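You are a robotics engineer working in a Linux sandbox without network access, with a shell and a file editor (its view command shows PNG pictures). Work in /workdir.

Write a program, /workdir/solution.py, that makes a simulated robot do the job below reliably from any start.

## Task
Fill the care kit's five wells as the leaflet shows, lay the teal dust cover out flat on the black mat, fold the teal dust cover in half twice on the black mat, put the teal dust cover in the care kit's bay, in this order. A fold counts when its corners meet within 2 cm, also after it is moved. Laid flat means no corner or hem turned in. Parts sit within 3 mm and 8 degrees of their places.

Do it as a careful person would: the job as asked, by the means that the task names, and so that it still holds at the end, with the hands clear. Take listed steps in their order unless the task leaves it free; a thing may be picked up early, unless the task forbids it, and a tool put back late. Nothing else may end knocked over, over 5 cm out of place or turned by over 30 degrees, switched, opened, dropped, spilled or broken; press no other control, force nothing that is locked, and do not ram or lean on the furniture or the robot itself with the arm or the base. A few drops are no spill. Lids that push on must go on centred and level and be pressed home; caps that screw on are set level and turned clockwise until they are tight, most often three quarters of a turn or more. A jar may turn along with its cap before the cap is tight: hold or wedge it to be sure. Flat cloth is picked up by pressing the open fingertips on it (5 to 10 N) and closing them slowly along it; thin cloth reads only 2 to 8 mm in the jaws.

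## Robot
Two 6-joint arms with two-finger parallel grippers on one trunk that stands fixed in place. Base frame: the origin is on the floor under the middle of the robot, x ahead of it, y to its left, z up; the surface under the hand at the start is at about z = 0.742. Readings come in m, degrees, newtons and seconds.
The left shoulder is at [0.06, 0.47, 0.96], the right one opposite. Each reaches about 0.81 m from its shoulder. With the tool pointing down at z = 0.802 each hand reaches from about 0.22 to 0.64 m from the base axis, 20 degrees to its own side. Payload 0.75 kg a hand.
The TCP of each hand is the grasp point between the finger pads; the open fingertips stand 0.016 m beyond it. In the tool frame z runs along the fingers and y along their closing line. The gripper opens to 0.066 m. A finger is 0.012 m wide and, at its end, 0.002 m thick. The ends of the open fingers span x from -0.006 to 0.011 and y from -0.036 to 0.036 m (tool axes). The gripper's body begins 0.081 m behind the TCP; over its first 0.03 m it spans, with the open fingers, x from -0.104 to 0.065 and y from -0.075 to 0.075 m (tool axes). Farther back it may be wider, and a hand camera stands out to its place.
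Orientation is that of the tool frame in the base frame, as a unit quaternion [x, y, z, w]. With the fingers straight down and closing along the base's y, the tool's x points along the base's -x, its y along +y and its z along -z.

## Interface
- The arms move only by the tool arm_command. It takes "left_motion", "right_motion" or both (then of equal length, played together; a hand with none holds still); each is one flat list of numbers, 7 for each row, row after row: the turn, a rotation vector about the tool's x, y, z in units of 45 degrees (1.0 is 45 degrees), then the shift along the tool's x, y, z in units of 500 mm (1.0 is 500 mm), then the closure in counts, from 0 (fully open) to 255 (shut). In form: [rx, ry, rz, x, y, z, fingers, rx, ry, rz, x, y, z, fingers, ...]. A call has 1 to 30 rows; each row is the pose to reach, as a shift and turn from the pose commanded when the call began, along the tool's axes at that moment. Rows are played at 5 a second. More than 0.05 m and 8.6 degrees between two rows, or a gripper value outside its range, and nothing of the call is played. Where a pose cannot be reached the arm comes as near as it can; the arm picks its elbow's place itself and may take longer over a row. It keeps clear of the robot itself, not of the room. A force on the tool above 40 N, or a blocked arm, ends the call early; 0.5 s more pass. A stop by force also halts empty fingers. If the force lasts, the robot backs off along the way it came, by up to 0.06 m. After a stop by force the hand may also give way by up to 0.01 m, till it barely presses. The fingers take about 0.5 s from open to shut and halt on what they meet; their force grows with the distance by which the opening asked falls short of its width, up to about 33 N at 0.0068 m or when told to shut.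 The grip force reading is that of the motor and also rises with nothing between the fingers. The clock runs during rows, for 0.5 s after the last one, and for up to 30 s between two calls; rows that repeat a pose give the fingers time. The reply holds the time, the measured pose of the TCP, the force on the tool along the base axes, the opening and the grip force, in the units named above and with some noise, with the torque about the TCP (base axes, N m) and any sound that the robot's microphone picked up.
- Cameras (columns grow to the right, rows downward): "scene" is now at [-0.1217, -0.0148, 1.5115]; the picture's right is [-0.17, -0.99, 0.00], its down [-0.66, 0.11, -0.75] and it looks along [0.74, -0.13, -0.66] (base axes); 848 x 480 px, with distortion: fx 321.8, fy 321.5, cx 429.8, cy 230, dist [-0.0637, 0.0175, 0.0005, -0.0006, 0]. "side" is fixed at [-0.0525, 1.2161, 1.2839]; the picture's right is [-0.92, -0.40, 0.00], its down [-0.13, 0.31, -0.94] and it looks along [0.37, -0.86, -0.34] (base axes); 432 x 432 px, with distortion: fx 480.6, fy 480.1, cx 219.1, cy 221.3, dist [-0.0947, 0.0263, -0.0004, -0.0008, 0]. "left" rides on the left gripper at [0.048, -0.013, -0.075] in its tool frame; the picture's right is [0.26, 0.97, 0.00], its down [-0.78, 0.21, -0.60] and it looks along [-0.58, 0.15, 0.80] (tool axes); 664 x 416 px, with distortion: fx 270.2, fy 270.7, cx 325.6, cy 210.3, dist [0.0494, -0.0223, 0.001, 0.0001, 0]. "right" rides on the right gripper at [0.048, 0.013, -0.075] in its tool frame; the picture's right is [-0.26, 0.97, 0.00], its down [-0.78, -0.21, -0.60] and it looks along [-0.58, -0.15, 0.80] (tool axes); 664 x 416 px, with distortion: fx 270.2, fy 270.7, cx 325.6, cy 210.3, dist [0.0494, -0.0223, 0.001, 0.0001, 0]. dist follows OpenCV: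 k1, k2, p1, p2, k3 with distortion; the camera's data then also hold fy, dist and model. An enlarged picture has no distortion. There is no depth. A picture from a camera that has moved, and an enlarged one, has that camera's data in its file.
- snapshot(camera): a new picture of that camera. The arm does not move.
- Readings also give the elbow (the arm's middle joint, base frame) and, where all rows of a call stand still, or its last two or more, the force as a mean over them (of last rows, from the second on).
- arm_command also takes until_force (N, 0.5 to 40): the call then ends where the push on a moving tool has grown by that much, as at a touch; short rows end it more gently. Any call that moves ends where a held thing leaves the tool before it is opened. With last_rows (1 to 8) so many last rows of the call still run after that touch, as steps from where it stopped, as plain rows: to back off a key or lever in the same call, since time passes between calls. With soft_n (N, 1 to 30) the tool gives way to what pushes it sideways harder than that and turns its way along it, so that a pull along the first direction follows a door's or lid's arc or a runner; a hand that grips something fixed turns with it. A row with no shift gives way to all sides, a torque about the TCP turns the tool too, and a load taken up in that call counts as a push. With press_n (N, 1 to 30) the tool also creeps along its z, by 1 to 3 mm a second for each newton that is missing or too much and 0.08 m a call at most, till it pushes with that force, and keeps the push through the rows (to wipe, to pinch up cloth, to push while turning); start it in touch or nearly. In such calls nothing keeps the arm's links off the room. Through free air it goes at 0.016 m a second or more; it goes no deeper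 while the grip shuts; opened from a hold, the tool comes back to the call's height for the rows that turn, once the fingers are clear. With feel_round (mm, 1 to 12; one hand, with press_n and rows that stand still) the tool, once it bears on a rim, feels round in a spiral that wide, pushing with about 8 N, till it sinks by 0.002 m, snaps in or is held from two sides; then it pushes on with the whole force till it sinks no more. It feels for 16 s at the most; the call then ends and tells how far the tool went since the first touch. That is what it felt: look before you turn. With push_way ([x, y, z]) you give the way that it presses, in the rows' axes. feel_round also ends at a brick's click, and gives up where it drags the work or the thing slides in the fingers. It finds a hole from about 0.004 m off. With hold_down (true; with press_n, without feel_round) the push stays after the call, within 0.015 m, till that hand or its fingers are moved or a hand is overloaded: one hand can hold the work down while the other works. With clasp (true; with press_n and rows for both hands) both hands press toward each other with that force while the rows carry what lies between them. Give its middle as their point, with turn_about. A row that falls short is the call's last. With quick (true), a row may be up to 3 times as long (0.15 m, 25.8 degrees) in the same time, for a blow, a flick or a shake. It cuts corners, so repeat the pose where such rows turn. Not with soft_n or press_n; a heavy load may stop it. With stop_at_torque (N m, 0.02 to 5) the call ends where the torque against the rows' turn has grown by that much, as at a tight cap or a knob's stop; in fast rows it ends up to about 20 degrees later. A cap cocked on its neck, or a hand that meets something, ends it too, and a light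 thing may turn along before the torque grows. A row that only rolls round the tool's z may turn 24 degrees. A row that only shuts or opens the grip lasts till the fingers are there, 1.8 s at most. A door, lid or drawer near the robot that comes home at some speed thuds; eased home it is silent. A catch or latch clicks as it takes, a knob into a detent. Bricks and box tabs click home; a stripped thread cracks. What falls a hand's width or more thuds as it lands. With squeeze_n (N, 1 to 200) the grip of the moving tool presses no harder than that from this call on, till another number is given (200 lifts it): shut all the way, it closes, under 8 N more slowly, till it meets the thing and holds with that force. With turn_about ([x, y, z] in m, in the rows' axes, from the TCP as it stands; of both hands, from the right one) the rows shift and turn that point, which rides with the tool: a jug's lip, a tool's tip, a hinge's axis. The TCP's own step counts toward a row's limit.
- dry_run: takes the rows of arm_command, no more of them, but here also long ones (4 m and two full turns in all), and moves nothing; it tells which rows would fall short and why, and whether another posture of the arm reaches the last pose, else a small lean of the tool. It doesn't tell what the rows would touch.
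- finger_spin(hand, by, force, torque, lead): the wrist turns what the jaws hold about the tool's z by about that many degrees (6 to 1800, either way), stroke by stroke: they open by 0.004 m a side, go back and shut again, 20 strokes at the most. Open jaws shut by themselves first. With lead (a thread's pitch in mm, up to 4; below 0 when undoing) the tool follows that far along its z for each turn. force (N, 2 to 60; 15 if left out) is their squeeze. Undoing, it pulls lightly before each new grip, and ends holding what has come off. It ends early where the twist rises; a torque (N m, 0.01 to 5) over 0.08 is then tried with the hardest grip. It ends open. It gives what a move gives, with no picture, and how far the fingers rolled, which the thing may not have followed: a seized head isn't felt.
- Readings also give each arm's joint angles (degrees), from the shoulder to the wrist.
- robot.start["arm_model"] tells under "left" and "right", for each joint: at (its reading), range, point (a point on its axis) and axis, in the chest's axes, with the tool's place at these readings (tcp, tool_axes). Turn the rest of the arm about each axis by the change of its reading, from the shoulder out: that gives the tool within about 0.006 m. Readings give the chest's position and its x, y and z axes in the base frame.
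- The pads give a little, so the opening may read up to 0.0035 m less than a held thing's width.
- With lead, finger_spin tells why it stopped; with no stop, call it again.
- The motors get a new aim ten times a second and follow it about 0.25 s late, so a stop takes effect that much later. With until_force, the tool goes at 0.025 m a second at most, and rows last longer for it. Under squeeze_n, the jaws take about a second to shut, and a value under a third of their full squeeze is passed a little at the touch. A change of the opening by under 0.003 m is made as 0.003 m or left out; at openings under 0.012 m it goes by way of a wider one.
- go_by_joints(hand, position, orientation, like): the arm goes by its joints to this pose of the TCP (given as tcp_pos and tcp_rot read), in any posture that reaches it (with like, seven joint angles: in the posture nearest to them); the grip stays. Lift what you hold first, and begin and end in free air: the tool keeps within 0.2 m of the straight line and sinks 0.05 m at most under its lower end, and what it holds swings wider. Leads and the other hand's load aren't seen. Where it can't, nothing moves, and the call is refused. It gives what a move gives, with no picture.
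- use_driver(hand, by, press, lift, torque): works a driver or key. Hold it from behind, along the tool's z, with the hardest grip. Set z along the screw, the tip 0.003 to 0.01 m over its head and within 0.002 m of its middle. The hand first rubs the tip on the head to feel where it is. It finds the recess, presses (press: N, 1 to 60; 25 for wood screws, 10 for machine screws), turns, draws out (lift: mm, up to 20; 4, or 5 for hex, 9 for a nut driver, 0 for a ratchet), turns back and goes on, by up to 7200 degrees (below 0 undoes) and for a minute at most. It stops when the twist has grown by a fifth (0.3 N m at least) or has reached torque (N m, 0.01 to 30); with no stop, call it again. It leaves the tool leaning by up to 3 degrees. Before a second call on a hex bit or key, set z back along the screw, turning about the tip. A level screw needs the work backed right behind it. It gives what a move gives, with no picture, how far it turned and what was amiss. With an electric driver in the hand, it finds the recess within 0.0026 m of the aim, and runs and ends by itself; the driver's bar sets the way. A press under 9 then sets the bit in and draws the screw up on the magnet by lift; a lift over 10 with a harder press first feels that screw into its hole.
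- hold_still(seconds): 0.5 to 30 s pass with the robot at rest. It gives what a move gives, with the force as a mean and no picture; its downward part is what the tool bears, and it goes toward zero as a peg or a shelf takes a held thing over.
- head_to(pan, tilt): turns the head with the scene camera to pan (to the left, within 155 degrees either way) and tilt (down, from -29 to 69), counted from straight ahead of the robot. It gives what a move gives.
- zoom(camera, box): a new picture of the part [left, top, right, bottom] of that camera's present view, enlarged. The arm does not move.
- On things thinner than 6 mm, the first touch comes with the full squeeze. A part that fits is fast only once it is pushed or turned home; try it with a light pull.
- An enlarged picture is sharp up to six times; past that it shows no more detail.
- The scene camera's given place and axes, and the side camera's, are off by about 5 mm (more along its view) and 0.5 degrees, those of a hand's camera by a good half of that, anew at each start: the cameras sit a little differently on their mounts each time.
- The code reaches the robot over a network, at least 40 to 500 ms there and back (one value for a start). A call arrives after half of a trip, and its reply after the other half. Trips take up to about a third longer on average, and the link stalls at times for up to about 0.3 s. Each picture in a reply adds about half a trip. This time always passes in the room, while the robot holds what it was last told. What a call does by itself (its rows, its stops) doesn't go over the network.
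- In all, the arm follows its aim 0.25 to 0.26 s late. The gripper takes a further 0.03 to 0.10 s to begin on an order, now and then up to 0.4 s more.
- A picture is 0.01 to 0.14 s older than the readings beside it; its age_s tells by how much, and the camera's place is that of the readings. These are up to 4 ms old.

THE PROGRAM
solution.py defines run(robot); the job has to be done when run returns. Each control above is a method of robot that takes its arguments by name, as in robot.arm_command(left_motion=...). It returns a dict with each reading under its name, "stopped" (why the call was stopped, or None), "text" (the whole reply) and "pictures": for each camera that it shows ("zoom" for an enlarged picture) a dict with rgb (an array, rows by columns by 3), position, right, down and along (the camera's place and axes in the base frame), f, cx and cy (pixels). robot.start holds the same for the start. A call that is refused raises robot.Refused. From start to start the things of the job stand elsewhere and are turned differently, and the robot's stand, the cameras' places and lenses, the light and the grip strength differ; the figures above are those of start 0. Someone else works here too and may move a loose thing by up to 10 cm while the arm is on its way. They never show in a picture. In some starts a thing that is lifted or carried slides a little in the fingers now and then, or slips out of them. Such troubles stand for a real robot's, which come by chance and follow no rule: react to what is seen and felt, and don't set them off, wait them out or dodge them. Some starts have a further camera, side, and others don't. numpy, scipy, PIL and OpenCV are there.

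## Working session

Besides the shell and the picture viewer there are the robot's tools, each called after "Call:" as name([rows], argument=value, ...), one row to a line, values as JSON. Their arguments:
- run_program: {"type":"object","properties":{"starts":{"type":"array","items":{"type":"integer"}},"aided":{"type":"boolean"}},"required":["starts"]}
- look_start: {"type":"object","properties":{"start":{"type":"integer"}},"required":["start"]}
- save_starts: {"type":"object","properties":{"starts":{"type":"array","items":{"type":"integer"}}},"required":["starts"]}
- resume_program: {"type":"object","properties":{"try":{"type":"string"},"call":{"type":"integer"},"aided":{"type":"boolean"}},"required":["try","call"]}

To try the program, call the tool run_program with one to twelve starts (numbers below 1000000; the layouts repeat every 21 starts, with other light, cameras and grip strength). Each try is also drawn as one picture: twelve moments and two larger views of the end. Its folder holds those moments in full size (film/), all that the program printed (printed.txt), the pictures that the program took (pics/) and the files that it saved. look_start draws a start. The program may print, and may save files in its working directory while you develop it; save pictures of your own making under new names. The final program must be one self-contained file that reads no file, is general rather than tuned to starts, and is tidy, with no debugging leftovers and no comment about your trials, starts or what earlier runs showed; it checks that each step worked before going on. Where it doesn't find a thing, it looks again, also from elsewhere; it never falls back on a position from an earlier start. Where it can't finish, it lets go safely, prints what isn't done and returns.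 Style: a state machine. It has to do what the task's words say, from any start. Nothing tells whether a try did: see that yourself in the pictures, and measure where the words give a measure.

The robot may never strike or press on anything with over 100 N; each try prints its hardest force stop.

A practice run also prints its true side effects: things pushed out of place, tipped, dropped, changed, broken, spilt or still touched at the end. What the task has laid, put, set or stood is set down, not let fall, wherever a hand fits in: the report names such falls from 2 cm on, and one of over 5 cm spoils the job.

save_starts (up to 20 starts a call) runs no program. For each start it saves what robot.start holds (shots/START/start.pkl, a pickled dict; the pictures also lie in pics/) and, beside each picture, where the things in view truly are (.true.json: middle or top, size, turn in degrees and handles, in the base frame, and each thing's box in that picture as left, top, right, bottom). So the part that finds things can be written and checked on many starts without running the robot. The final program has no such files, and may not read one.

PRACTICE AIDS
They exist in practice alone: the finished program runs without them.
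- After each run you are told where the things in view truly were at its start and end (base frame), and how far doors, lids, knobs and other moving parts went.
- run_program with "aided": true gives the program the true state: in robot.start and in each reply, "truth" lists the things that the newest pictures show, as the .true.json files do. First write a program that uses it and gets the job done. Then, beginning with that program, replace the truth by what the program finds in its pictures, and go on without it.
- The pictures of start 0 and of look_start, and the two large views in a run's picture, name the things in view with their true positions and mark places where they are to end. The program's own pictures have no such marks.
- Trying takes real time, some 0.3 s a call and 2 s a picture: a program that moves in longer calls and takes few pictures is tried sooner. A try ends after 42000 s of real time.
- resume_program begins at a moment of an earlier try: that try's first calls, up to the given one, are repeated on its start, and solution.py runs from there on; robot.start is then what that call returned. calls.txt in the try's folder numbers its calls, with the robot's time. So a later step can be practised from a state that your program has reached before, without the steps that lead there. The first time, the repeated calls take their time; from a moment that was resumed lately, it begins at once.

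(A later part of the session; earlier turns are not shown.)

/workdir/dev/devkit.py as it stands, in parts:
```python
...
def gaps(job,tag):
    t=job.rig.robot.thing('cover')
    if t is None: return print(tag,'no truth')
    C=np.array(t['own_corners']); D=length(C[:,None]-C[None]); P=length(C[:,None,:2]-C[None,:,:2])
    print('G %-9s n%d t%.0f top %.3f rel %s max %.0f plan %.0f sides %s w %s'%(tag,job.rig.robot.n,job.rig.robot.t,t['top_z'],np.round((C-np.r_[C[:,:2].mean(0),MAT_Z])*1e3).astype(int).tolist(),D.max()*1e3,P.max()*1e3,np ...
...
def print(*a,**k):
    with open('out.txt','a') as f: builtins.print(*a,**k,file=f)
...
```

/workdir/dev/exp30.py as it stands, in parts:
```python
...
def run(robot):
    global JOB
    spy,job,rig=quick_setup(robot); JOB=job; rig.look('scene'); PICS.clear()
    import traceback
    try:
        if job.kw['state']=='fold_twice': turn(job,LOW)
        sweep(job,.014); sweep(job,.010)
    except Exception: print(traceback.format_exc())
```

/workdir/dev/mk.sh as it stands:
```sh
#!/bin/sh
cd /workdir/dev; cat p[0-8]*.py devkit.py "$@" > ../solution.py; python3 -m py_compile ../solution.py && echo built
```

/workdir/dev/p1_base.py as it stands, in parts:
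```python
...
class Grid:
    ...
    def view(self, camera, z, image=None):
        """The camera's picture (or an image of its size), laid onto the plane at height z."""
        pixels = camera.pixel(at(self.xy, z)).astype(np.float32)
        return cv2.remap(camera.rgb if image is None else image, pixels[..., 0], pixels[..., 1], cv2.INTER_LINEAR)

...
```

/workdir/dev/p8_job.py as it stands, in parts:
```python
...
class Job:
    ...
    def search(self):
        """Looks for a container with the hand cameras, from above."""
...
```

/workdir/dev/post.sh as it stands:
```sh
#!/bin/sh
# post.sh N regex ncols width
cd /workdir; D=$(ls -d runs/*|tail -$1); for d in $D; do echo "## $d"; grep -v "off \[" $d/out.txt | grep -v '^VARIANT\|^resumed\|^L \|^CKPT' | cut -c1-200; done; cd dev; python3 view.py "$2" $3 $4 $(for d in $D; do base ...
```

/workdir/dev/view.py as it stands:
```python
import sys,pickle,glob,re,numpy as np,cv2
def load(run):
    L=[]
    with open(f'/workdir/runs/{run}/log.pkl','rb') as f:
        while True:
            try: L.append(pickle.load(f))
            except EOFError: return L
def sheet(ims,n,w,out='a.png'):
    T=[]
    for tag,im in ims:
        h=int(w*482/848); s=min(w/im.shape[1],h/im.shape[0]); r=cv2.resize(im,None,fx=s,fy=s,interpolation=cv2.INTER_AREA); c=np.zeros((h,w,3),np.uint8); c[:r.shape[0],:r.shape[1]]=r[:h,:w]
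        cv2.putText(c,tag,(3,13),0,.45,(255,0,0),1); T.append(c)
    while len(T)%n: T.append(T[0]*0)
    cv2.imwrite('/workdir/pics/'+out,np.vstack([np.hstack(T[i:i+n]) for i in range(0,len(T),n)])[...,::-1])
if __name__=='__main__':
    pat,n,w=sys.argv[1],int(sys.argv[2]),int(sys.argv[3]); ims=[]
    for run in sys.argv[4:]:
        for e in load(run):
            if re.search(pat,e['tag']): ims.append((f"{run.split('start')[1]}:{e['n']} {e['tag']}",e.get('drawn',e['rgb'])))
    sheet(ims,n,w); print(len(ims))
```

Call:
resume_program(try="058_start2", call=85, aided=true)

```text
start 2: the program ran to its end; ended at 301 s after 28 calls; force stops 0; side effects: none; picture: runs/059_start2/film.png
truly, at the start (base frame, m): small grease tub middle [0.314, 0.096, 0.764], turned -86.0 degrees; oil dropper bottle middle [0.376, 0.255, 0.789], turned -178.0 degrees; spare tap tube middle [0.378, 0.164, 0.784], turned -102.0 degrees; push grease gun middle [0.469, 0.33, 0.789], turned 18.0 degrees; fuse vial middle [0.549, 0.128, 0.768], turned 152.0 degrees; teal dust cover middle [0.489, -0.123, 0.767], its own corners [[0.524, -0.077, 0.743], [0.592, -0.155, 0.743], [0.504, -0.099, 0.806], [0.324, -0.089, 0.743]], 21% lying open; black mat top [0.48, -0.18, 0.742], turned -90.0 degrees; care kit's bay top [0.515, -0.575, 0.744], turned -90.0 degrees; care kit case middle [0.482, -0.575, 0.757], turned -90.0 degrees; care kit leaflet middle [0.801, -0.129, 0.873], turned -92.0 degrees
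truly, at the end (base frame, m): small grease tub middle [0.314, 0.096, 0.764], turned -86.0 degrees; oil dropper bottle middle [0.376, 0.255, 0.789], turned -178.0 degrees; spare tap tube middle [0.378, 0.164, 0.784], turned -102.0 degrees; push grease gun middle [0.469, 0.33, 0.789], turned 18.0 degrees; fuse vial middle [0.549, 0.128, 0.768], turned 152.0 degrees; teal dust cover middle [0.417, 0.044, 0.75], its own corners [[0.424, 0.193, 0.741], [0.439, 0.154, 0.741], [0.484, 0.066, 0.743], [0.475, 0.034, 0.743]], 25% lying open; black mat top [0.48, -0.18, 0.742], turned -90.0 degrees; care kit's bay top [0.515, -0.575, 0.744], turned -90.0 degrees; care kit case middle [0.482, -0.575, 0.757], turned -90.0 degrees
```

```bash
cd /workdir; dev/post.sh 1 'rough|swept' 3 600
```

```text
## runs/059_start2
  JIB tip [  9 198  12] corners [[154, 206, 16], [152, 201, 8], [149, 215, 15], [135, 196, 1]]
G rough     n99 t256 top 0.758 rel [[7, 1, 16], [5, -3, 8], [1, 11, 16], [-12, -8, 1]] max 27 plan 23 sides [ 9 17 27 26] w [50.0, 45.0]
tip [0.456  0.0832 0.756 ] bank 0.21 tilt -0.13
G swept     n106 t278 top 0.759 rel [[3, 4, 15], [5, -4, 8], [2, 10, 14], [-12, -10, 1]] max 28 plan 24 sides [11 16 28 25] w [50.0, 45.0]
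tip [0.4555 0.0831 0.7519] bank 0.18 tilt -0.08
G swept     n113 t300 top 0.797 rel [[-32, 81, -1], [-17, 42, -1], [28, -46, 1], [19, -78, 1]] max 167 plan 167 sides [ 42  99  33 167] w [50.0, 45.0]
3
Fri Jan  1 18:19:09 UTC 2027
```

View /workdir/pics/a.png

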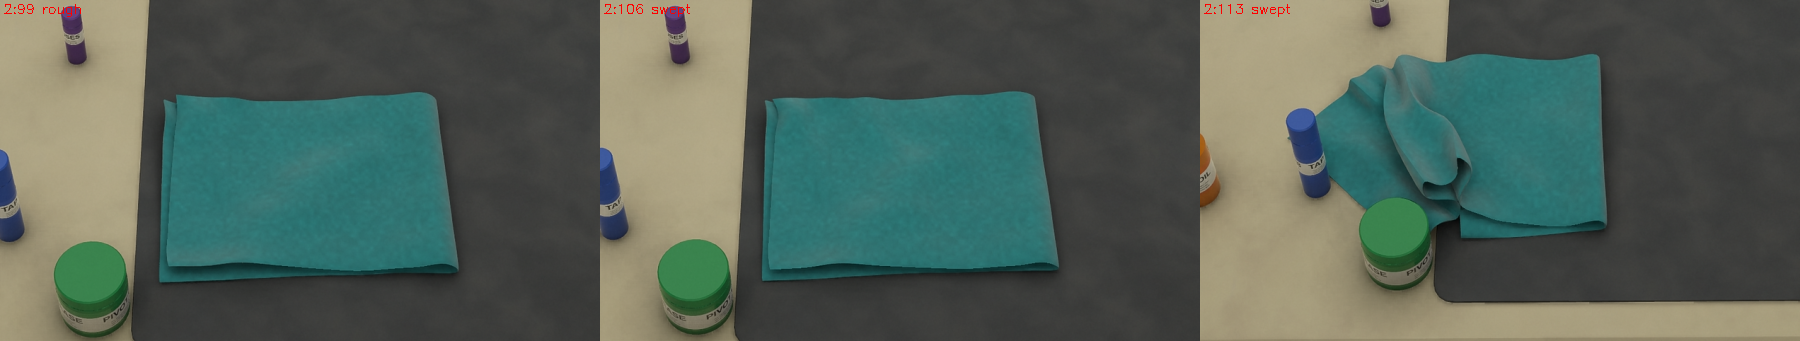

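```bash
cd /workdir/dev; sed -i 's/sweep(job,.014); sweep(job,.010)/sweep(job,.016)/' exp30.py; ./mk.sh exp30.py
```

```text
built
```

Call:
resume_program(try="056_start10", call=63, aided=true)

```text
start 10: the program ran to its end; ended at 219 s after 16 calls; force stops 0; side effects: none; picture: runs/060_start10/film.png
truly, at the start (base frame, m): small grease tub middle [0.395, 0.421, 0.764], turned -59.0 degrees; oil dropper bottle middle [0.548, 0.208, 0.789], turned -84.0 degrees; spare tap tube middle [0.321, 0.266, 0.784], turned -54.0 degrees; push grease gun middle [0.402, 0.249, 0.789], turned 126.0 degrees; fuse vial middle [0.3, 0.203, 0.768], turned -14.0 degrees; teal dust cover middle [0.534, -0.094, 0.767], its own corners [[0.539, -0.053, 0.748], [0.649, -0.088, 0.743], [0.49, -0.056, 0.779], [0.368, -0.116, 0.743]], 20% lying open; black mat top [0.48, -0.08, 0.742], turned -90.0 degrees; care kit's bay top [0.515, -0.475, 0.744], turned -90.0 degrees; care kit case middle [0.482, -0.475, 0.757], turned -90.0 degrees
truly, at the end (base frame, m): small grease tub middle [0.395, 0.421, 0.764], turned -59.0 degrees; oil dropper bottle middle [0.541, 0.218, 0.789], turned -85.0 degrees; spare tap tube middle [0.321, 0.266, 0.784], turned -54.0 degrees; push grease gun middle [0.402, 0.249, 0.789], turned 126.0 degrees; fuse vial middle [0.3, 0.203, 0.768], turned -14.0 degrees; teal dust cover middle [0.415, 0.025, 0.747], its own corners [[0.486, 0.125, 0.743], [0.455, 0.121, 0.752], [0.474, 0.097, 0.755], [0.475, 0.134, 0.746]], 26% lying open; black mat top [0.48, -0.08, 0.742], turned -90.0 degrees; care kit's bay top [0.515, -0.475, 0.744], turned -90.0 degrees; care kit case middle [0.482, -0.475, 0.757], turned -90.0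 degrees
```

Call:
resume_program(try="057_start13", call=97, aided=true)

```text
start 13: the program ran to its end; ended at 321 s after 20 calls; force stops 0; side effects: none; picture: runs/061_start13/film.png
truly, at the start (base frame, m): small grease tub middle [0.448, 0.451, 0.764], turned -99.0 degrees; oil dropper bottle middle [0.595, 0.437, 0.789], turned -134.0 degrees; spare tap tube middle [0.376, 0.465, 0.784], turned -88.0 degrees; push grease gun middle [0.296, 0.527, 0.789], turned -120.0 degrees; fuse vial middle [0.546, 0.397, 0.768], turned -160.0 degrees; teal dust cover middle [0.494, 0.182, 0.765], its own corners [[0.528, 0.222, 0.743], [0.587, 0.145, 0.747], [0.503, 0.224, 0.805], [0.339, 0.209, 0.743]], 19% lying open; black mat top [0.48, 0.12, 0.742], turned -90.0 degrees; care kit's bay top [0.515, -0.275, 0.744], turned -90.0 degrees; care kit case middle [0.482, -0.275, 0.757], turned -90.0 degrees
truly, at the end (base frame, m): small grease tub middle [0.448, 0.451, 0.764], turned -99.0 degrees; oil dropper bottle middle [0.595, 0.438, 0.789], turned -134.0 degrees; spare tap tube middle [0.376, 0.465, 0.784], turned -88.0 degrees; push grease gun middle [0.296, 0.527, 0.789], turned -120.0 degrees; fuse vial middle [0.558, 0.409, 0.748], turned 101.0 degrees; teal dust cover middle [0.464, 0.01, 0.748], its own corners [[0.547, 0.106, 0.745], [0.538, 0.054, 0.745], [0.554, 0.11, 0.743], [0.525, 0.113, 0.743]], 26% lying open; black mat top [0.48, 0.12, 0.742], turned -90.0 degrees; care kit's bay top [0.515, -0.275, 0.744], turned -90.0 degrees
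```

```bash
cd /workdir; dev/post.sh 2 'rough|swept' 4 480
```

```text
## runs/060_start10
  JIB tip [  8 200  17] corners [[141, 212, 1], [110, 207, 18], [124, 174, 9], [140, 200, 25]]
G rough     n73 t198 top 0.775 rel [[11, 14, 1], [-18, 9, 19], [-3, -22, 9], [11, 1, 25]] max 39 plan 39 sides [34 36 31 27] w [49.6, 44.5]
tip [0.4591 0.159  0.7568] bank 0.00 tilt -0.21
G swept     n79 t218 top 0.766 rel [[13, 6, 1], [-18, 2, 10], [1, -22, 13], [2, 15, 4]] max 38 plan 37 sides [33 31 38 15] w [49.6, 44.5]
## runs/061_start13
  JIB tip [  9 198  11] corners [[144, 189, 6], [135, 149, 4], [154, 205, 2], [121, 209, 1]]
G rough     n111 t302 top 0.768 rel [[7, -1, 7], [-3, -38, 4], [12, 19, 2], [-16, 21, 2]] max 60 plan 60 sides [39 59 28 32] w [50.2, 44.7]
tip [0.5183 0.149  0.7577] bank 0.07 tilt 0.10
G swept     n117 t321 top 0.771 rel [[6, 10, 3], [-3, -42, 3], [13, 14, 1], [-16, 17, 1]] max 60 plan 60 sides [53 58 29 23] w [50.2, 44.7]
4
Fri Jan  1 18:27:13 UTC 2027
```

View /workdir/pics/a.png

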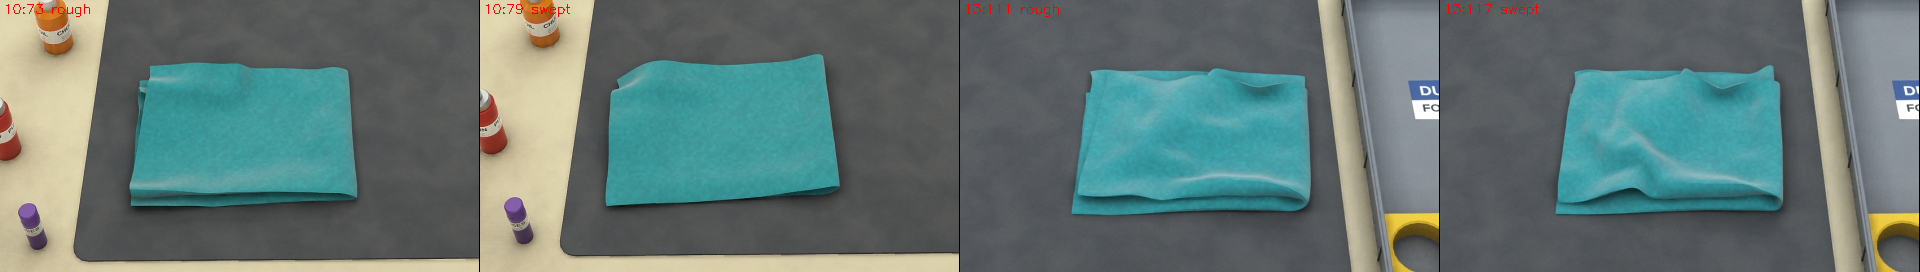

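```bash
cd /workdir; cd dev; cat view.py | head -40; python3 - <<'E'
import view,cv2,numpy as np
rows=[]
for r in ('056_start10','057_start13','058_start2'):
    e=[e for e in view.load(r) if e['tag']=='inspect'][0]
    C=np.array([t for t in e['truth'] if 'cover' in t['name']][0]['own_corners']); im=e['rgb']; print(im.shape,[k for k in e if k not in('rgb','truth')])
    row=[]
    for c in C:
        v=(c-e['pos'])@e['axes']; u=v[:2]/v[2]*e['f']+e['centre'] if 'centre' in e else v[:2]/v[2]*e['f']+[e['cx'],e['cy']]
        p=cv2.getRectSubPix(im,(110,110),tuple(map(float,u))); p=cv2.resize(p,(400,400),interpolation=cv2.INTER_CUBIC); p=np.clip((p.astype(float))*1.4,0,255).astype('uint8')
        cv2.putText(p,'%s z%d'%(r[4:],(c[2]-.742)*1e3),(5,20),0,.6,(255,0,0),2); row.append(p)
    rows.append(np.hstack(row))
cv2.imwrite('/workdir/pics/a.png',np.vstack(rows)[...,::-1])
E
```

```text
import sys,pickle,glob,re,numpy as np,cv2
def load(run):
    L=[]
    with open(f'/workdir/runs/{run}/log.pkl','rb') as f:
        while True:
            try: L.append(pickle.load(f))
            except EOFError: return L
def sheet(ims,n,w,out='a.png'):
    T=[]
    for tag,im in ims:
        h=int(w*482/848); s=min(w/im.shape[1],h/im.shape[0]); r=cv2.resize(im,None,fx=s,fy=s,interpolation=cv2.INTER_AREA); c=np.zeros((h,w,3),np.uint8); c[:r.shape[0],:r.shape[1]]=r[:h,:w]
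        cv2.putText(c,tag,(3,13),0,.45,(255,0,0),1); T.append(c)
    while len(T)%n: T.append(T[0]*0)
    cv2.imwrite('/workdir/pics/'+out,np.vstack([np.hstack(T[i:i+n]) for i in range(0,len(T),n)])[...,::-1])
if __name__=='__main__':
    pat,n,w=sys.argv[1],int(sys.argv[2]),int(sys.argv[3]); ims=[]
    for run in sys.argv[4:]:
        for e in load(run):
            if re.search(pat,e['tag']): ims.append((f"{run.split('start')[1]}:{e['n']} {e['tag']}",e.get('drawn',e['rgb'])))
    sheet(ims,n,w); print(len(ims))
(482, 848, 3) ['pos', 'axes', 'focal', 'centre', 'lens', 'size', 'tag', 'n', 'poses']Traceback (most recent call last):
  File "<stdin>", line 8, in <module>
KeyError: 'f'
```

View /workdir/pics/a.png

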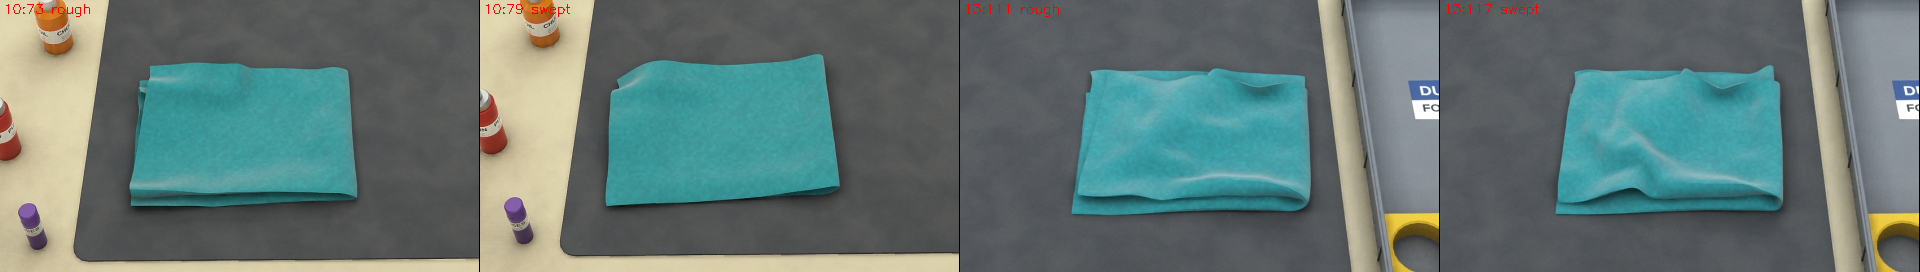

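```bash
cd /workdir/dev; cat > crop.py <<'E'
# crop.py tagregex runs... : corner crops
import view,cv2,numpy as np,sys,re
rows=[]
for r in sys.argv[2:]:
  for e in [e for e in view.load(r) if re.search(sys.argv[1],'%s#%d'%(e['tag'],e['n']))]:
    C=np.array([t for t in e['truth'] if 'cover' in t['name']][0]['own_corners']); im=e['rgb']; row=[]
    for c in C:
        v=(c-e['pos'])@e['axes']; u=v[:2]/v[2]*e['focal']+e['centre']
        p=cv2.getRectSubPix(im,(110,90),tuple(map(float,u))); p=cv2.resize(p,(385,315),interpolation=cv2.INTER_CUBIC); p=np.clip((p.astype(float))*1.4,0,255).astype('uint8')
        cv2.putText(p,'%s z%d'%(r[4:],(c[2]-.742)*1e3),(5,20),0,.6,(255,0,0),2); row.append(p)
    rows.append(np.hstack(row))
cv2.imwrite('/workdir/pics/a.png',np.vstack(rows)[...,::-1])
E
python3 crop.py inspect 056_start10 057_start13 058_start2; cat p6_cloth.py
```

```text
# ---------------------------------------------------------------- seeing the cloth

CLOTH = np.array([0.30, 0.44])  # along x and y, once it is laid out
STRIP, PACKET = CLOTH / [2, 1], CLOTH / 2
CLOTH_Z = MAT_Z + 0.0012

Tip = collections.namedtuple("Tip", "point inward angle clutter")


def teal(camera):
    """Mask of the cloth's colour."""
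    red, green, blue = cv2.split(cv2.GaussianBlur(camera.rgb.astype(np.float32), (0, 0), 0.8))
    cyan = np.minimum(green, blue)
    return (cyan - red > 0.24 * cyan + 4) & (abs(green - blue) < 0.55 * (np.maximum(green, blue) - red))


def dark_lines(camera, mask):
    """The thin shadows that hems and folds throw on the cloth below them, from 0 to 1."""
    value = cv2.GaussianBlur(np.log(camera.rgb[..., 1:].astype(np.float32).mean(2) + 3), (0, 0), 1.0)
    xx, yy, xy = (cv2.Sobel(value, -1, dx, dy, ksize=3) / 4 for dx, dy in ((2, 0), (0, 2), (1, 1)))
    ridge = (xx + yy) / 2 + np.hypot((xx - yy) / 2, xy)
    within = cv2.erode(mask.astype(np.uint8), np.ones((5, 5), np.uint8)) > 0
    grain = max(float(np.median(ridge[within])), 0.002) if within.any() else 1.0
    return cv2.dilate(np.clip(ridge / (3 * grain) - 1, 0, 1) * within, np.ones((3, 3), np.uint8))


class Outline:
    """The cloth's silhouette and the lines within it, laid onto the mat's plane."""

    def __init__(self, camera, contour, z):
        self.cut_off = bool(((contour < 2) | (contour > camera.size - 3)).any())
        points = camera.ground(ndimage.gaussian_filter1d(contour, 1.0, axis=0, mode="wrap"), z)[:, :2]
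        if cv2.contourArea(points.astype(np.float32), True) < 0:
            points = points[::-1]
        closed = np.vstack([points, points[:1]])
        run = np.r_[0, np.cumsum(length(np.diff(closed, axis=0)))]
        marks = np.arange(0, run[-1], 0.001)
        self.points = np.c_[np.interp(marks, run, closed[:, 0]), np.interp(marks, run, closed[:, 1])]
        self.area = cv2.contourArea(points.astype(np.float32))
        self.grid = Grid(points.min(0) - 0.06, points.max(0) + 0.06, 0.001)
        self.mask = self.grid.fill(points)
        self.centre = self.grid.xy[self.mask].mean(0)
        self.depth = self.grid.cell * (ndimage.distance_transform_edt(self.mask) - ndimage.distance_transform_edt(~self.mask))
        seen = cv2.fillPoly(np.zeros(camera.rgb.shape[:2], np.uint8), [contour.astype(np.int32)], 1)
        self.lines = self.grid.view(camera, z, dark_lines(camera, seen))
        self.tips = self.find_tips()

    def inside(self, xy):
        """How far inside the silhouette these points lie; below zero outside."""
        return self.grid.read(self.depth, xy, -0.06, 1)

    def find_tips(self):
        """The places where the silhouette comes to a point."""
        def opening_angle(reach):
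            ahead, behind = (np.roll(self.points, k, 0) - self.points for k in (-reach, reach))
            angle = np.arctan2((normal_of(ahead) * behind).sum(1), (ahead * behind).sum(1)) % (2 * np.pi)
            return np.degrees(angle), unit(unit(ahead) + unit(behind))

        wide, inward = opening_angle(25)
        angle = 0.6 * wide + 0.4 * opening_angle(8)[0]
        tips = []
        for i in np.flatnonzero((angle == ndimage.minimum_filter1d(angle, 51, mode="wrap")) & (angle < 150)):
            near = self.mask & (length(self.grid.xy - self.points[i]) < 0.035)
            tips.append(Tip(self.points[i], inward[i], angle[i], float(self.lines[near].mean()) if near.any() else 1.0))
        return tips

    def hem_between(self, start, end):
        """The likeliest hem from one point to another: the share of it that shows, and its length."""
        along, offsets = np.linspace(start, end, int(length(end - start) / 0.004)), np.arange(-0.06, 0.0601, 0.002)
        step = length(along[1] - along[0])
        places = along[:, None] + offsets[:, None] * normal_of(unit(end - start))
        shows = np.maximum(self.grid.read(self.lines, places, 0.0, 1), abs(self.inside(places)) < 0.003)
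        moves = np.arange(-2, 3)
        detour = 2 * (np.hypot(1, moves * 0.002 / step) - 1)
        cost, origins = abs(offsets) * 1000, []
        for row in shows[1:]:
            options = np.array([np.roll(np.r_[cost, [1e3] * 2], move)[:-2] for move in moves]) + detour[:, None]
            origins.append(moves[options.argmin(0)])
            cost = options.min(0) + 1 - row
        path = [int(np.argmin(cost + abs(offsets) * 1000))]
        for origin in reversed(origins):
            path.append(path[-1] - origin[path[-1]])
        path = np.array(path[::-1])
        rise = np.diff(ndimage.gaussian_filter1d(offsets[path], 2, mode="nearest"))
        return float(shows[np.arange(len(path)), path].mean()), float(np.hypot(step, rise).sum())

    def long_hems(self):
        """Pairs of tips that look like the ends of a long hem, as (doubt, left tip, right tip), best first."""
        found = []
        for one, two in itertools.combinations([tip for tip in self.tips if tip.angle < 135], 2):
            if CLOTH[1] - 0.09 < length(one.point - two.point) < CLOTH[1] + 0.025:
                share, span = self.hem_between(one.point, two.point)
                ends = sum(2 * tip.clutter + max(0.0, tip.angle - 100) / 100 for tip in (one, two))
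                far_side = (one.point[0] + two.point[0]) / 2 > self.centre[0] + 0.02
                doubt = 4 * (1 - share) + 20 * max(0.0, abs(span - CLOTH[1] + 0.005) - 0.01) + ends + 0.3 * far_side
                found.append((doubt, *sorted((one, two), key=lambda tip: -tip.point[1])))
        return sorted(found, key=lambda hem: hem[0])

    def box(self):
        """Corners of the tightest rectangle: near left, far left, far right, near right."""
        corners = cv2.boxPoints(cv2.minAreaRect(self.points.astype(np.float32))).astype(float)
        return corners[[np.argmax(corners @ way(direction)) for direction in (135, 45, -45, -135)]]

    def rectangle(self):
        """Middle of the tightest rectangle, the direction of its long sides, and its width and length."""
        middle, sides, turn = cv2.minAreaRect(self.points.astype(np.float32))
        return np.array(middle), way(turn if sides[0] > sides[1] else turn + 90), np.sort(sides)

    def edge(self, point, direction):
        """Where the silhouette ends along the direction, near this point."""
        steps = np.arange(-0.05, 0.05, 0.0005)
        within = steps[self.inside(point + steps[:, None] * direction) > 0]
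        if not len(within):
            raise Trouble("the dust cover does not lie as it should")
        return point + direction * within.max()

    def corners(self):
        """The silhouette's outermost points toward the corners of its box."""
        box = self.box()
        outward = unit(box - np.roll(box, 1, 0)) + unit(box - np.roll(box, -1, 0))
        return self.points[np.argmax(self.points @ outward.T, 0)]

    def hem_corners(self):
        """The corners as the hems near them point to them; a curled tip does not mislead here."""
        box = self.box()
        ways = np.stack([unit(box - np.roll(box, turn, 0)) for turn in (1, -1)], 1)
        return np.array([sum(out * (self.edge(corner - 0.055 * other, out) @ out) for out, other in (pair, pair[::-1]))
                         for corner, pair in zip(self.corners(), ways)])

    def tip_at(self, point):
        near = self.grid.xy[self.mask & (length(self.grid.xy - point) < 0.035)]
        return Tip(point, unit(near.mean(0) - point), 360 * len(near) * self.grid.cell ** 2 / (math.pi * 0.035 ** 2), 0.0)

    def bite(self, spot, jaw_way, widest):
        """Middle and opening of jaws that close through the spot: astride the cloth, or else across its nearer edge."""
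        steps, direction = np.arange(-0.06, 0.0601, 0.001), way(jaw_way)
        lines = spot + steps[:, None, None] * direction + np.array([[-0.006], [0.0], [0.006]]) * normal_of(direction)
        free = (self.inside(lines) < 0).all(1)
        low, high = max(steps[free & (steps < 0)], default=-0.06), min(steps[free & (steps > 0)], default=0.06)
        if high - low < 0.052:
            return spot + direction * (low + high) / 2, min(high - low + 0.018, 0.064)
        edge, sign = (low, 1) if -low < high else (high, -1)
        return spot + direction * (edge + sign * (widest / 2 - 0.007)), widest


def find_cloth(camera, z=CLOTH_Z):
    mask = cv2.morphologyEx(teal(camera).astype(np.uint8), cv2.MORPH_OPEN, np.ones((2, 2), np.uint8))
    mask = cv2.morphologyEx(mask, cv2.MORPH_CLOSE, np.ones((3, 3), np.uint8))
    contours = [c[:, 0].astype(float) for c in cv2.findContours(mask, cv2.RETR_EXTERNAL, cv2.CHAIN_APPROX_NONE)[0]
                if len(c) > 20]
    contours = [c for c in contours if (camera.ray(c)[:, 2] < -0.2).all() and camera.ground(c, z)[:, 0].min() < 0.8]
    if not contours:
        return None
    outline = Outline(camera, max(contours, key=lambda c: cv2.contourArea(c.astype(np.float32))), z)
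    return outline if outline.area > 0.003 else None
```

View /workdir/pics/a.png

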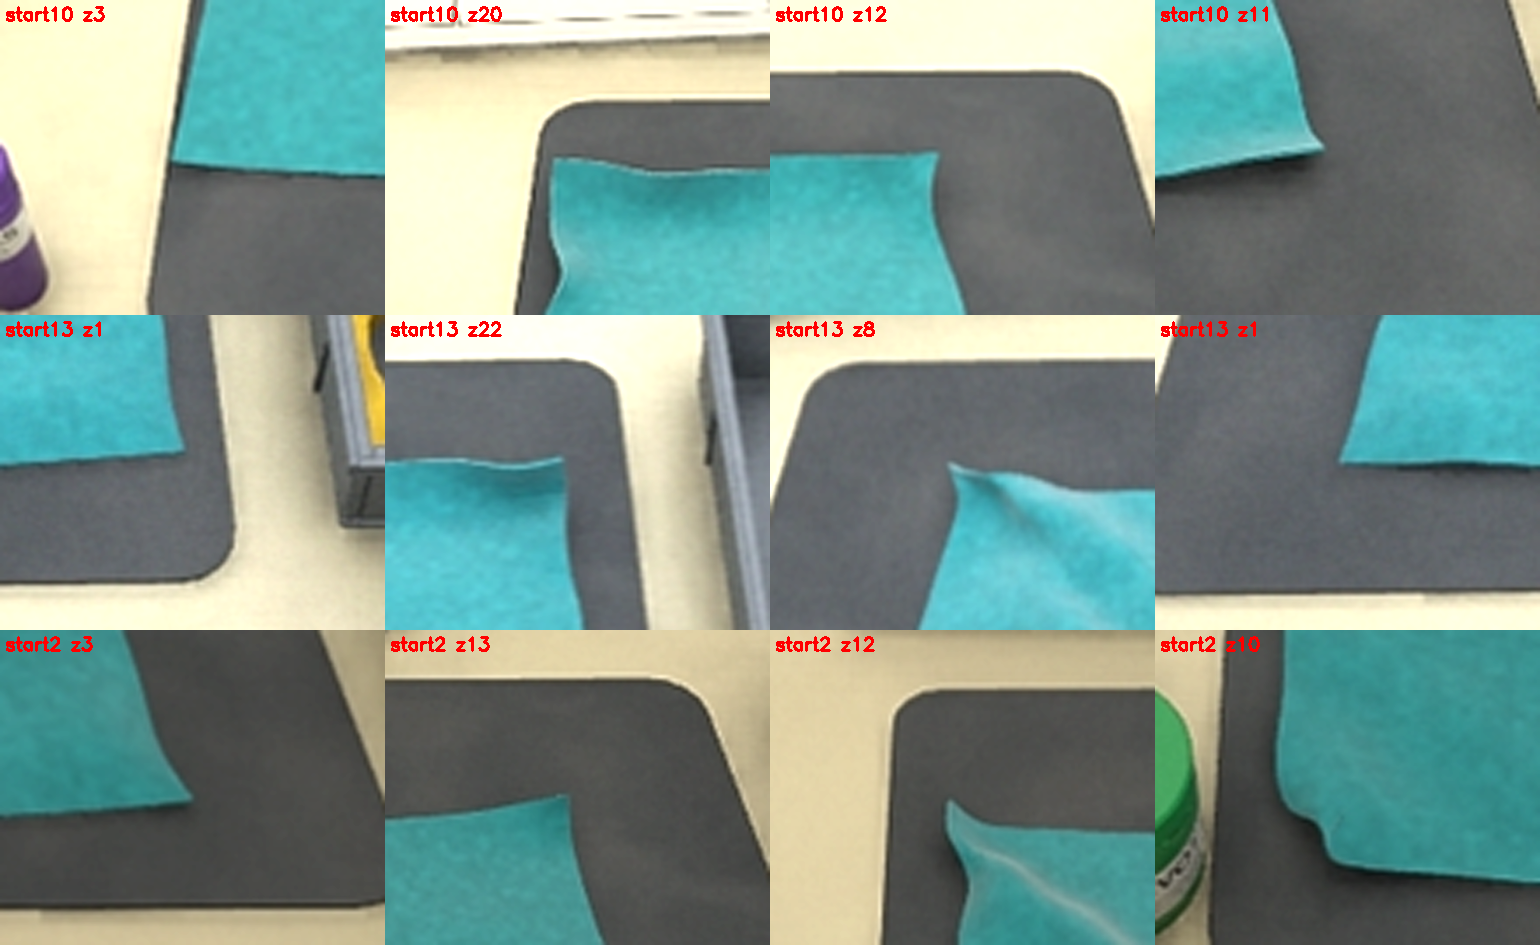

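```bash
cd /workdir; for s in 1 4 7 5 8; do echo "## $s"; grep -h '^SEE\|^tail\|PINCH\|^hems\|missed\|^HUNG' runs/039_start$s/out.txt | sed 's/sides.*area/area/; s/Tip(point=array//; s/inward=array([^)]*),//; s/np.float64//g' | cut -c1-190 | head -24; done; cd dev; python3 view.py 'inspect|tail' 7 270 039_start1 039_start4 039_start7
```

```text
## 1
SEE inspect 8 open 0.21 top 0.801 [[0.512, 0.115, 0.743], [0.608, 0.097, 0.743], [0.414, 0.062, 0.754], [0.345, 0.026, 0.743]] area 0.0298
hems []
  PINCH left cost 0.22 [0.365  0.0285] w 0.056 az -18 tilt 0 [0 0] 0
SEE tail 18 open 0.34 top 0.950 [[0.42, 0.037, 0.745], [0.461, -0.065, 0.743], [0.459, 0.198, 0.743], [0.508, 0.33, 0.95]] area 0.0602
tail ([ 0.4636, -0.0605]),  angle=(102.45811901158363), clutter=0.020923471078276634) reach 0.43346788630128064
SEE tail2 23 open 0.34 top 0.793 [[0.42, 0.038, 0.745], [0.461, -0.065, 0.743], [0.46, 0.198, 0.743], [0.557, 0.215, 0.793]] area 0.0481
  PINCH right cost 0.27 [ 0.4731 -0.0469] w 0.056 az 72 tilt 10 [0 0] 0
SEE tail 34 open 0.32 top 0.948 [[0.441, -0.075, 0.752], [0.51, -0.271, 0.948], [0.398, 0.007, 0.745], [0.444, 0.121, 0.748]] area 0.0568
tail ([0.5015, 0.1399]),  angle=(100.93792669421526), clutter=0.06822465360164642) reach 0.44724421865557334
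SEE tail2 41 open 0.33 top 0.788 [[0.444, -0.073, 0.744], [0.586, -0.112, 0.77], [0.398, 0.007, 0.743], [0.444, 0.121, 0.747]] area 0.0461
  PINCH left cost 0.69 [0.4589 0.1062] w 0.056 az 21 tilt 0 [1 0] -1
SEE tail 51 open 0.38 top 0.966 [[0.435, 0.083, 0.75], [0.377, -0.007, 0.743], [0.533, 0.381, 0.781], [0.522, 0.314, 0.95]] area 0.0737
tail ([ 0.3791, -0.0027]),  angle=(104.07151488423821), clutter=0.08539490401744843) reach 0.40615332041297597
SEE tail2 56 open 0.43 top 0.780 [[0.434, 0.085, 0.751], [0.377, -0.006, 0.743], [0.521, 0.386, 0.746], [0.448, 0.22, 0.76]] area 0.0591
  PINCH right cost 0.16 [0.3837 0.0134] w 0.056 az 56 tilt 10 [1 0] -1
SEE tail 66 open 0.31 top 0.963 [[0.532, -0.103, 0.749], [0.514, -0.264, 0.948], [0.425, 0.002, 0.761], [0.409, 0.022, 0.753]] area 0.0568
tail ([0.4132, 0.0244]),  angle=(105.21796338599228), clutter=0.05939588323235512) reach 0.3671638846696524
SEE tail2 71 open 0.31 top 0.811 [[0.531, -0.103, 0.75], [0.489, -0.106, 0.759], [0.426, 0.001, 0.761], [0.409, 0.022, 0.753]] area 0.0443
  PINCH left cost 0.27 [0.4061 0.0065] w 0.056 az -79 tilt 10 [0 1] 1
SEE tail 81 open 0.32 top 0.963 [[0.454, 0.002, 0.758], [0.408, -0.006, 0.755], [0.392, 0.226, 0.743], [0.52, 0.316, 0.963]] area 0.0667
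tail ([ 0.4189, -0.0072]),  angle=(133.05906437582033), clutter=0.26601532101631165) reach 0.3999734330396385
SEE tail2 86 open 0.33 top 0.796 [[0.452, 0.003, 0.758], [0.408, -0.006, 0.754], [0.392, 0.223, 0.743], [0.485, 0.236, 0.796]] area 0.0461
  PINCH left cost 0.16 [0.4332 0.0065] w 0.056 az -46 tilt 10 [0 1] 1
SEE tail 96 open 0.26 top 0.974 [[0.526, 0.306, 0.946], [0.519, 0.315, 0.961], [0.449, 0.045, 0.746], [0.492, 0.119, 0.752]] area 0.0551
## 4
SEE inspect 8 open 0.18 top 0.808 [[0.553, -0.078, 0.743], [0.619, -0.152, 0.745], [0.474, -0.091, 0.777], [0.375, -0.097, 0.743]] area 0.0258
hems []
  PINCH right cost 1.22 [ 0.3882 -0.1131] w 0.056 az -31 tilt 0 [0 0] 0
SEE tail 18 open 0.32 top 0.966 [[0.507, -0.109, 0.743], [0.388, 0.041, 0.748], [0.472, -0.136, 0.754], [0.524, -0.313, 0.966]] area 0.0641
tail ([0.3923, 0.0351]),  angle=(107.96902876763549), clutter=0.007856377400457859) reach 0.43685290969766655
SEE tail2 23 open 0.34 top 0.793 [[0.507, -0.109, 0.743], [0.386, 0.039, 0.747], [0.473, -0.137, 0.754], [0.458, -0.221, 0.782]] area 0.0456
  PINCH left cost 0.09 [0.3972 0.0185] w 0.056 az -78 tilt 0 [0 0] 0
SEE tail 33 open 0.29 top 0.962 [[0.466, 0.118, 0.744], [0.514, 0.263, 0.947], [0.391, 0.008, 0.75], [0.464, -0.112, 0.754]] area 0.0623
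tail ([ 0.4433, -0.1152]),  angle=(110.00481337033418), clutter=0.08887407928705215) reach 0.43309266868076834
SEE tail2 38 open 0.30 top 0.796 [[0.466, 0.118, 0.744], [0.533, 0.092, 0.791], [0.392, 0.007, 0.75], [0.464, -0.111, 0.754]] area 0.0418
  PINCH right cost 0.00 [ 0.4524 -0.1017] w 0.064 az 44 tilt 0 [0 0] 0
SEE tail 48 open 0.32 top 0.971 [[0.509, -0.187, 0.755], [0.426, -0.011, 0.743], [0.438, -0.159, 0.749], [0.516, -0.329, 0.959]] area 0.0663
tail ([ 0.4226, -0.0043]),  angle=(102.50012146977446), clutter=0.055795442312955856) reach 0.3978117864321922
SEE tail2 53 open 0.34 top 0.814 [[0.509, -0.189, 0.745], [0.425, -0.011, 0.743], [0.438, -0.157, 0.751], [0.492, -0.227, 0.81]] area 0.0475
  PINCH right cost 0.50 [ 0.4346 -0.0191] w 0.056 az 97 tilt 10 [0 1] 1
SEE tail 63 open 0.35 top 0.960 [[0.473, -0.178, 0.748], [0.522, -0.329, 0.932], [0.372, -0.096, 0.744], [0.374, -0.015, 0.745]] area 0.0634
tail ([ 0.3816, -0.0235]),  angle=(116.52346403629832), clutter=0.08177804201841354) reach 0.398665424304392
SEE tail2 68 open 0.39 top 0.803 [[0.457, -0.172, 0.747], [0.471, -0.259, 0.753], [0.372, -0.096, 0.744], [0.374, -0.015, 0.745]] area 0.0563
  PINCH left cost 0.50 [ 0.3997 -0.033 ] w 0.056 az -66 tilt 10 [1 0] -1
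SEE tail 78 open 0.26 top 0.964 [[0.457, 0.017, 0.743], [0.414, 0.026, 0.752], [0.541, 0.081, 0.756], [0.505, 0.281, 0.952]] area 0.0492
tail ([ 0.3782, -0.044 ]),  angle=(115.46350930438186), clutter=0.049118734896183014) reach 0.39137690617738263
SEE tail2 83 open 0.24 top 0.802 [[0.457, 0.017, 0.743], [0.414, 0.025, 0.75], [0.539, 0.086, 0.759], [0.447, 0.103, 0.778]] area 0.0329
  PINCH right cost 0.01 [ 0.3807 -0.0243] w 0.056 az 46 tilt 0 [1 0] -1
SEE tail 93 open 0.29 top 0.970 [[0.548, -0.352, 0.869], [0.523, -0.33, 0.866], [0.405, -0.069, 0.745], [0.503, -0.074, 0.778]] area 0.058
## 7
SEE inspect 8 open 0.20 top 0.816 [[0.556, -0.065, 0.743], [0.642, -0.102, 0.743], [0.504, -0.048, 0.783], [0.359, -0.099, 0.743]] area 0.0304
hems []
  PINCH right cost 1.00 [ 0.3696 -0.1259] w 0.056 az -32 tilt 0 [0 1] 1
SEE tail 18 open 0.26 top 0.959 [[0.399, -0.053, 0.744], [0.465, 0.028, 0.743], [0.494, -0.188, 0.75], [0.514, -0.332, 0.93]] area 0.0744
tail ([0.4687, 0.0162]),  angle=(128.27216935083163), clutter=0.0739060789346695) reach 0.41315909195999767
SEE tail2 23 open 0.35 top 0.787 [[0.404, -0.045, 0.743], [0.465, 0.028, 0.743], [0.498, -0.192, 0.75], [0.554, -0.208, 0.764]] area 0.0498
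  PINCH right cost 0.67 [ 0.4795 -0.0006] w 0.056 az 33 tilt 20 [1 0] -1
SEE tail 33 open 0.31 top 0.969 [[0.466, -0.383, 0.931], [0.451, -0.261, 0.843], [0.467, -0.033, 0.752], [0.469, -0.064, 0.758]] area 0.0666
tail ([ 0.373 , -0.0485]),  angle=(117.61264492215213), clutter=0.14226467907428741) reach 0.3857134727849924
SEE tail2 38 open 0.34 top 0.802 [[0.412, -0.329, 0.769], [0.394, -0.31, 0.756], [0.467, -0.034, 0.754], [0.469, -0.064, 0.758]] area 0.0482
  PINCH left cost 0.68 [ 0.3883 -0.0542] w 0.056 az -41 tilt 20 [1 0] -1
SEE tail 48 open 0.36 top 0.963 [[0.466, -0.058, 0.743], [0.391, -0.001, 0.743], [0.497, 0.31, 0.881], [0.52, 0.296, 0.796]] area 0.0624
tail ([ 0.4676, -0.0682]),  angle=(98.82536840647853), clutter=0.0173093993216753) reach 0.3895571577651277
SEE tail2 53 open 0.40 top 0.778 [[0.466, -0.058, 0.743], [0.391, -0.002, 0.743], [0.623, 0.135, 0.755], [0.609, 0.21, 0.775]] area 0.0543
  PINCH right cost 0.60 [ 0.4651 -0.0524] w 0.064 az 99 tilt 10 [0 0] 0
SEE tail 63 open 0.24 top 0.965 [[0.517, -0.327, 0.965], [0.462, -0.164, 0.745], [0.407, 0.006, 0.743], [0.383, -0.109, 0.763]] area 0.0482
tail ([ 0.4094, -0.006 ]),  angle=(95.31107800589797), clutter=0.074530690908432) reach 0.40771531708622866
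SEE tail2 68 open 0.27 top 0.783 [[0.456, -0.318, 0.748], [0.462, -0.165, 0.745], [0.407, 0.006, 0.743], [0.383, -0.109, 0.763]] area 0.0378
  PINCH left cost 0.58 [ 0.4254 -0.012 ] w 0.060 az -41 tilt 10 [0 0] 0
SEE tail 78 open 0.27 top 0.962 [[0.419, -0.107, 0.743], [0.413, 0.024, 0.747], [0.511, 0.279, 0.962], [0.505, 0.153, 0.743]] area 0.0582
tail ([ 0.4204, -0.1176]),  angle=(83.15354508727155), clutter=0.1369970291852951) reach 0.4420540920642901
SEE tail2 83 open 0.28 top 0.796 [[0.419, -0.107, 0.743], [0.413, 0.024, 0.746], [0.518, 0.057, 0.796], [0.513, 0.157, 0.744]] area 0.0398
  PINCH right cost 0.00 [ 0.4308 -0.097 ] w 0.064 az 45 tilt 0 [0 0] 0
SEE tail 93 open 0.25 top 0.970 [[0.514, -0.33, 0.954], [0.42, -0.151, 0.776], [0.439, 0.02, 0.745], [0.438, -0.049, 0.748]] area 0.0418
## 5
SEE inspect 8 open 0.21 top 0.811 [[0.559, -0.017, 0.743], [0.627, -0.089, 0.743], [0.496, -0.043, 0.797], [0.359, -0.088, 0.743]] area 0.032
hems []
  PINCH right cost 0.75 [ 0.3765 -0.0875] w 0.056 az -19 tilt 0 [0 0] 0
SEE tail 18 open 0.26 top 0.965 [[0.428, -0.112, 0.743], [0.47, 0.004, 0.743], [0.424, -0.176, 0.743], [0.511, -0.336, 0.965]] area 0.0712
tail ([0.4703, 0.005 ]),  angle=(120.27904820265655), clutter=0.09626401215791702) reach 0.3907742520827684
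SEE tail2 23 open 0.30 top 0.806 [[0.427, -0.112, 0.743], [0.47, 0.004, 0.743], [0.426, -0.172, 0.743], [0.573, -0.22, 0.783]] area 0.0434
  PINCH left cost 0.90 [ 0.4781 -0.0079] w 0.056 az -56 tilt 20 [1 0] -1
SEE tail 33 open 0.20 top 0.974 [[0.547, 0.258, 0.862], [0.571, 0.284, 0.823], [0.481, 0.007, 0.746], [0.411, -0.021, 0.746]] area 0.051
tail ([ 0.4107, -0.0164]),  angle=(57.987329353549384), clutter=0.13905107975006104) reach 0.35993234216284425
SEE tail2 38 open 0.19 top 0.817 [[0.524, 0.157, 0.774], [0.544, 0.21, 0.766], [0.481, 0.007, 0.746], [0.406, -0.018, 0.747]] area 0.0259
  PINCH right cost 0.19 [0.4196 0.0046] w 0.052 az 66 tilt 10 [0 0] 0
SEE tail 48 open 0.31 top 0.981 [[0.466, -0.141, 0.745], [0.474, 0.0, 0.743], [0.467, -0.239, 0.751], [0.506, -0.345, 0.95]] area 0.0787
tail ([0.4912, 0.0466]),  angle=(121.86843915305901), clutter=0.0480000376701355) reach 0.4270160779902064
SEE tail2 53 open 0.37 top 0.791 [[0.467, -0.137, 0.745], [0.474, 0.0, 0.743], [0.466, -0.24, 0.744], [0.57, -0.17, 0.763]] area 0.0567
  PINCH left cost 0.99 [0.5023 0.0273] w 0.056 az -70 tilt 20 [1 0] -1
SEE tail 63 open 0.29 top 0.976 [[0.527, 0.219, 0.741], [0.516, 0.247, 0.928], [0.426, 0.028, 0.743], [0.446, -0.111, 0.743]] area 0.0718
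tail ([ 0.447 , -0.1089]),  angle=(98.12858300149205), clutter=0.31181615591049194) reach 0.427443584111089
SEE tail2 68 open 0.30 top 0.802 [[0.524, 0.22, 0.743], [0.524, 0.096, 0.76], [0.427, 0.027, 0.743], [0.447, -0.11, 0.743]] area 0.04
  PINCH right cost 0.03 [ 0.4606 -0.0997] w 0.063 az 29 tilt 0 [0 0] 0
SEE tail 78 open 0.42 top 0.967 [[0.433, -0.098, 0.743], [0.448, 0.078, 0.743], [0.444, -0.2, 0.744], [0.51, -0.334, 0.963]] area 0.0869
tail ([0.4923, 0.0969]),  angle=(116.59118438553128), clutter=0.2254764586687088) reach 0.4710866217971954
  PINCH left cost 0.81 [0.48   0.0839] w 0.056 az -107 tilt 10 [0 1] 1
SEE inspect 92 open 0.55 top 0.774 [[0.374, 0.053, 0.753], [0.574, 0.162, 0.753], [0.336, -0.147, 0.746], [0.593, -0.304, 0.763]] area 0.0808
hems [(1.08), (1.84)]
## 8
SEE inspect 8 open 0.23 top 0.812 [[0.519, 0.183, 0.743], [0.6, 0.113, 0.743], [0.461, 0.187, 0.775], [0.324, 0.165, 0.743]] area 0.0334
hems []
  PINCH left cost 0.01 [0.3355 0.1486] w 0.056 az -40 tilt 0 [0 1] 1
SEE tail 18 open 0.23 top 0.963 [[0.428, 0.105, 0.769], [0.437, 0.088, 0.744], [0.449, 0.278, 0.743], [0.509, 0.377, 0.963]] area 0.0494
tail ([0.4406, 0.0894]),  angle=(101.56694561227668), clutter=0.23612885177135468) reach 0.357252930754837
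SEE tail2 23 open 0.25 top 0.799 [[0.429, 0.102, 0.764], [0.437, 0.088, 0.744], [0.449, 0.278, 0.743], [0.506, 0.317, 0.78]] area 0.0364
  PINCH left cost 1.19 [0.4556 0.0975] w 0.056 az 229 tilt 0 [1 0] -1
SEE tail 34 open 0.31 top 0.958 [[0.53, 0.369, 0.949], [0.543, 0.288, 0.743], [0.358, 0.07, 0.744], [0.384, 0.127, 0.743]] area 0.0554
tail ([0.4453, 0.0274]),  angle=(113.17088729133647), clutter=0.24929668009281158) reach 0.4067267354631672
SEE tail2 39 open 0.32 top 0.784 [[0.541, 0.29, 0.754], [0.543, 0.287, 0.743], [0.358, 0.07, 0.745], [0.384, 0.129, 0.743]] area 0.0433
  PINCH left cost 0.24 [0.4378 0.0424] w 0.056 az 288 tilt 10 [0 0] 0
SEE tail 49 open 0.23 top 0.985 [[0.408, 0.204, 0.743], [0.419, 0.157, 0.748], [0.49, 0.354, 0.912], [0.46, 0.335, 0.851]] area 0.0566
tail ([0.3693, 0.1691]),  angle=(105.95717672898604), clutter=0.1519964039325714) reach 0.3253526006075467
SEE tail2 54 open 0.26 top 0.811 [[0.408, 0.204, 0.743], [0.418, 0.158, 0.75], [0.404, 0.295, 0.761], [0.445, 0.325, 0.76]] area 0.0347
  PINCH left cost 1.00 [0.3798 0.1838] w 0.056 az 38 tilt 0 [1 0] -1
SEE tail 64 open 0.26 top 0.964 [[0.446, 0.305, 0.755], [0.508, 0.381, 0.904], [0.449, 0.111, 0.75], [0.476, 0.08, 0.743]] area 0.0558
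tail ([0.4784, 0.0815]),  angle=(100.2726204075083), clutter=0.09762953221797943) reach 0.3568676313299365
SEE tail2 69 open 0.30 top 0.794 [[0.443, 0.304, 0.743], [0.572, 0.334, 0.777], [0.448, 0.113, 0.749], [0.476, 0.08, 0.743]] area 0.0425
  PINCH left cost 1.03 [0.4872 0.0949] w 0.059 az 238 tilt 0 [0 0] 0
SEE tail 80 open 0.33 top 0.967 [[0.417, 0.178, 0.743], [0.412, -0.019, 0.743], [0.479, 0.172, 0.765], [0.52, 0.362, 0.957]] area 0.075
tail ([ 0.4162, -0.0185]),  angle=(104.81687388646253), clutter=0.029123742133378983) reach 0.45110993589028375
SEE tail2 85 open 0.37 top 0.788 [[0.417, 0.178, 0.743], [0.449, -0.017, 0.743], [0.488, 0.174, 0.745], [0.508, 0.235, 0.747]] area 0.0542
  PINCH right cost 0.69 [ 0.4586 -0.0004] w 0.064 az 67 tilt 20 [0 0] 0
SEE tail 95 open 0.45 top 0.949 [[0.425, -0.089, 0.743], [0.509, -0.273, 0.949], [0.427, -0.004, 0.743], [0.431, 0.19, 0.743]] area 0.0829
48
```

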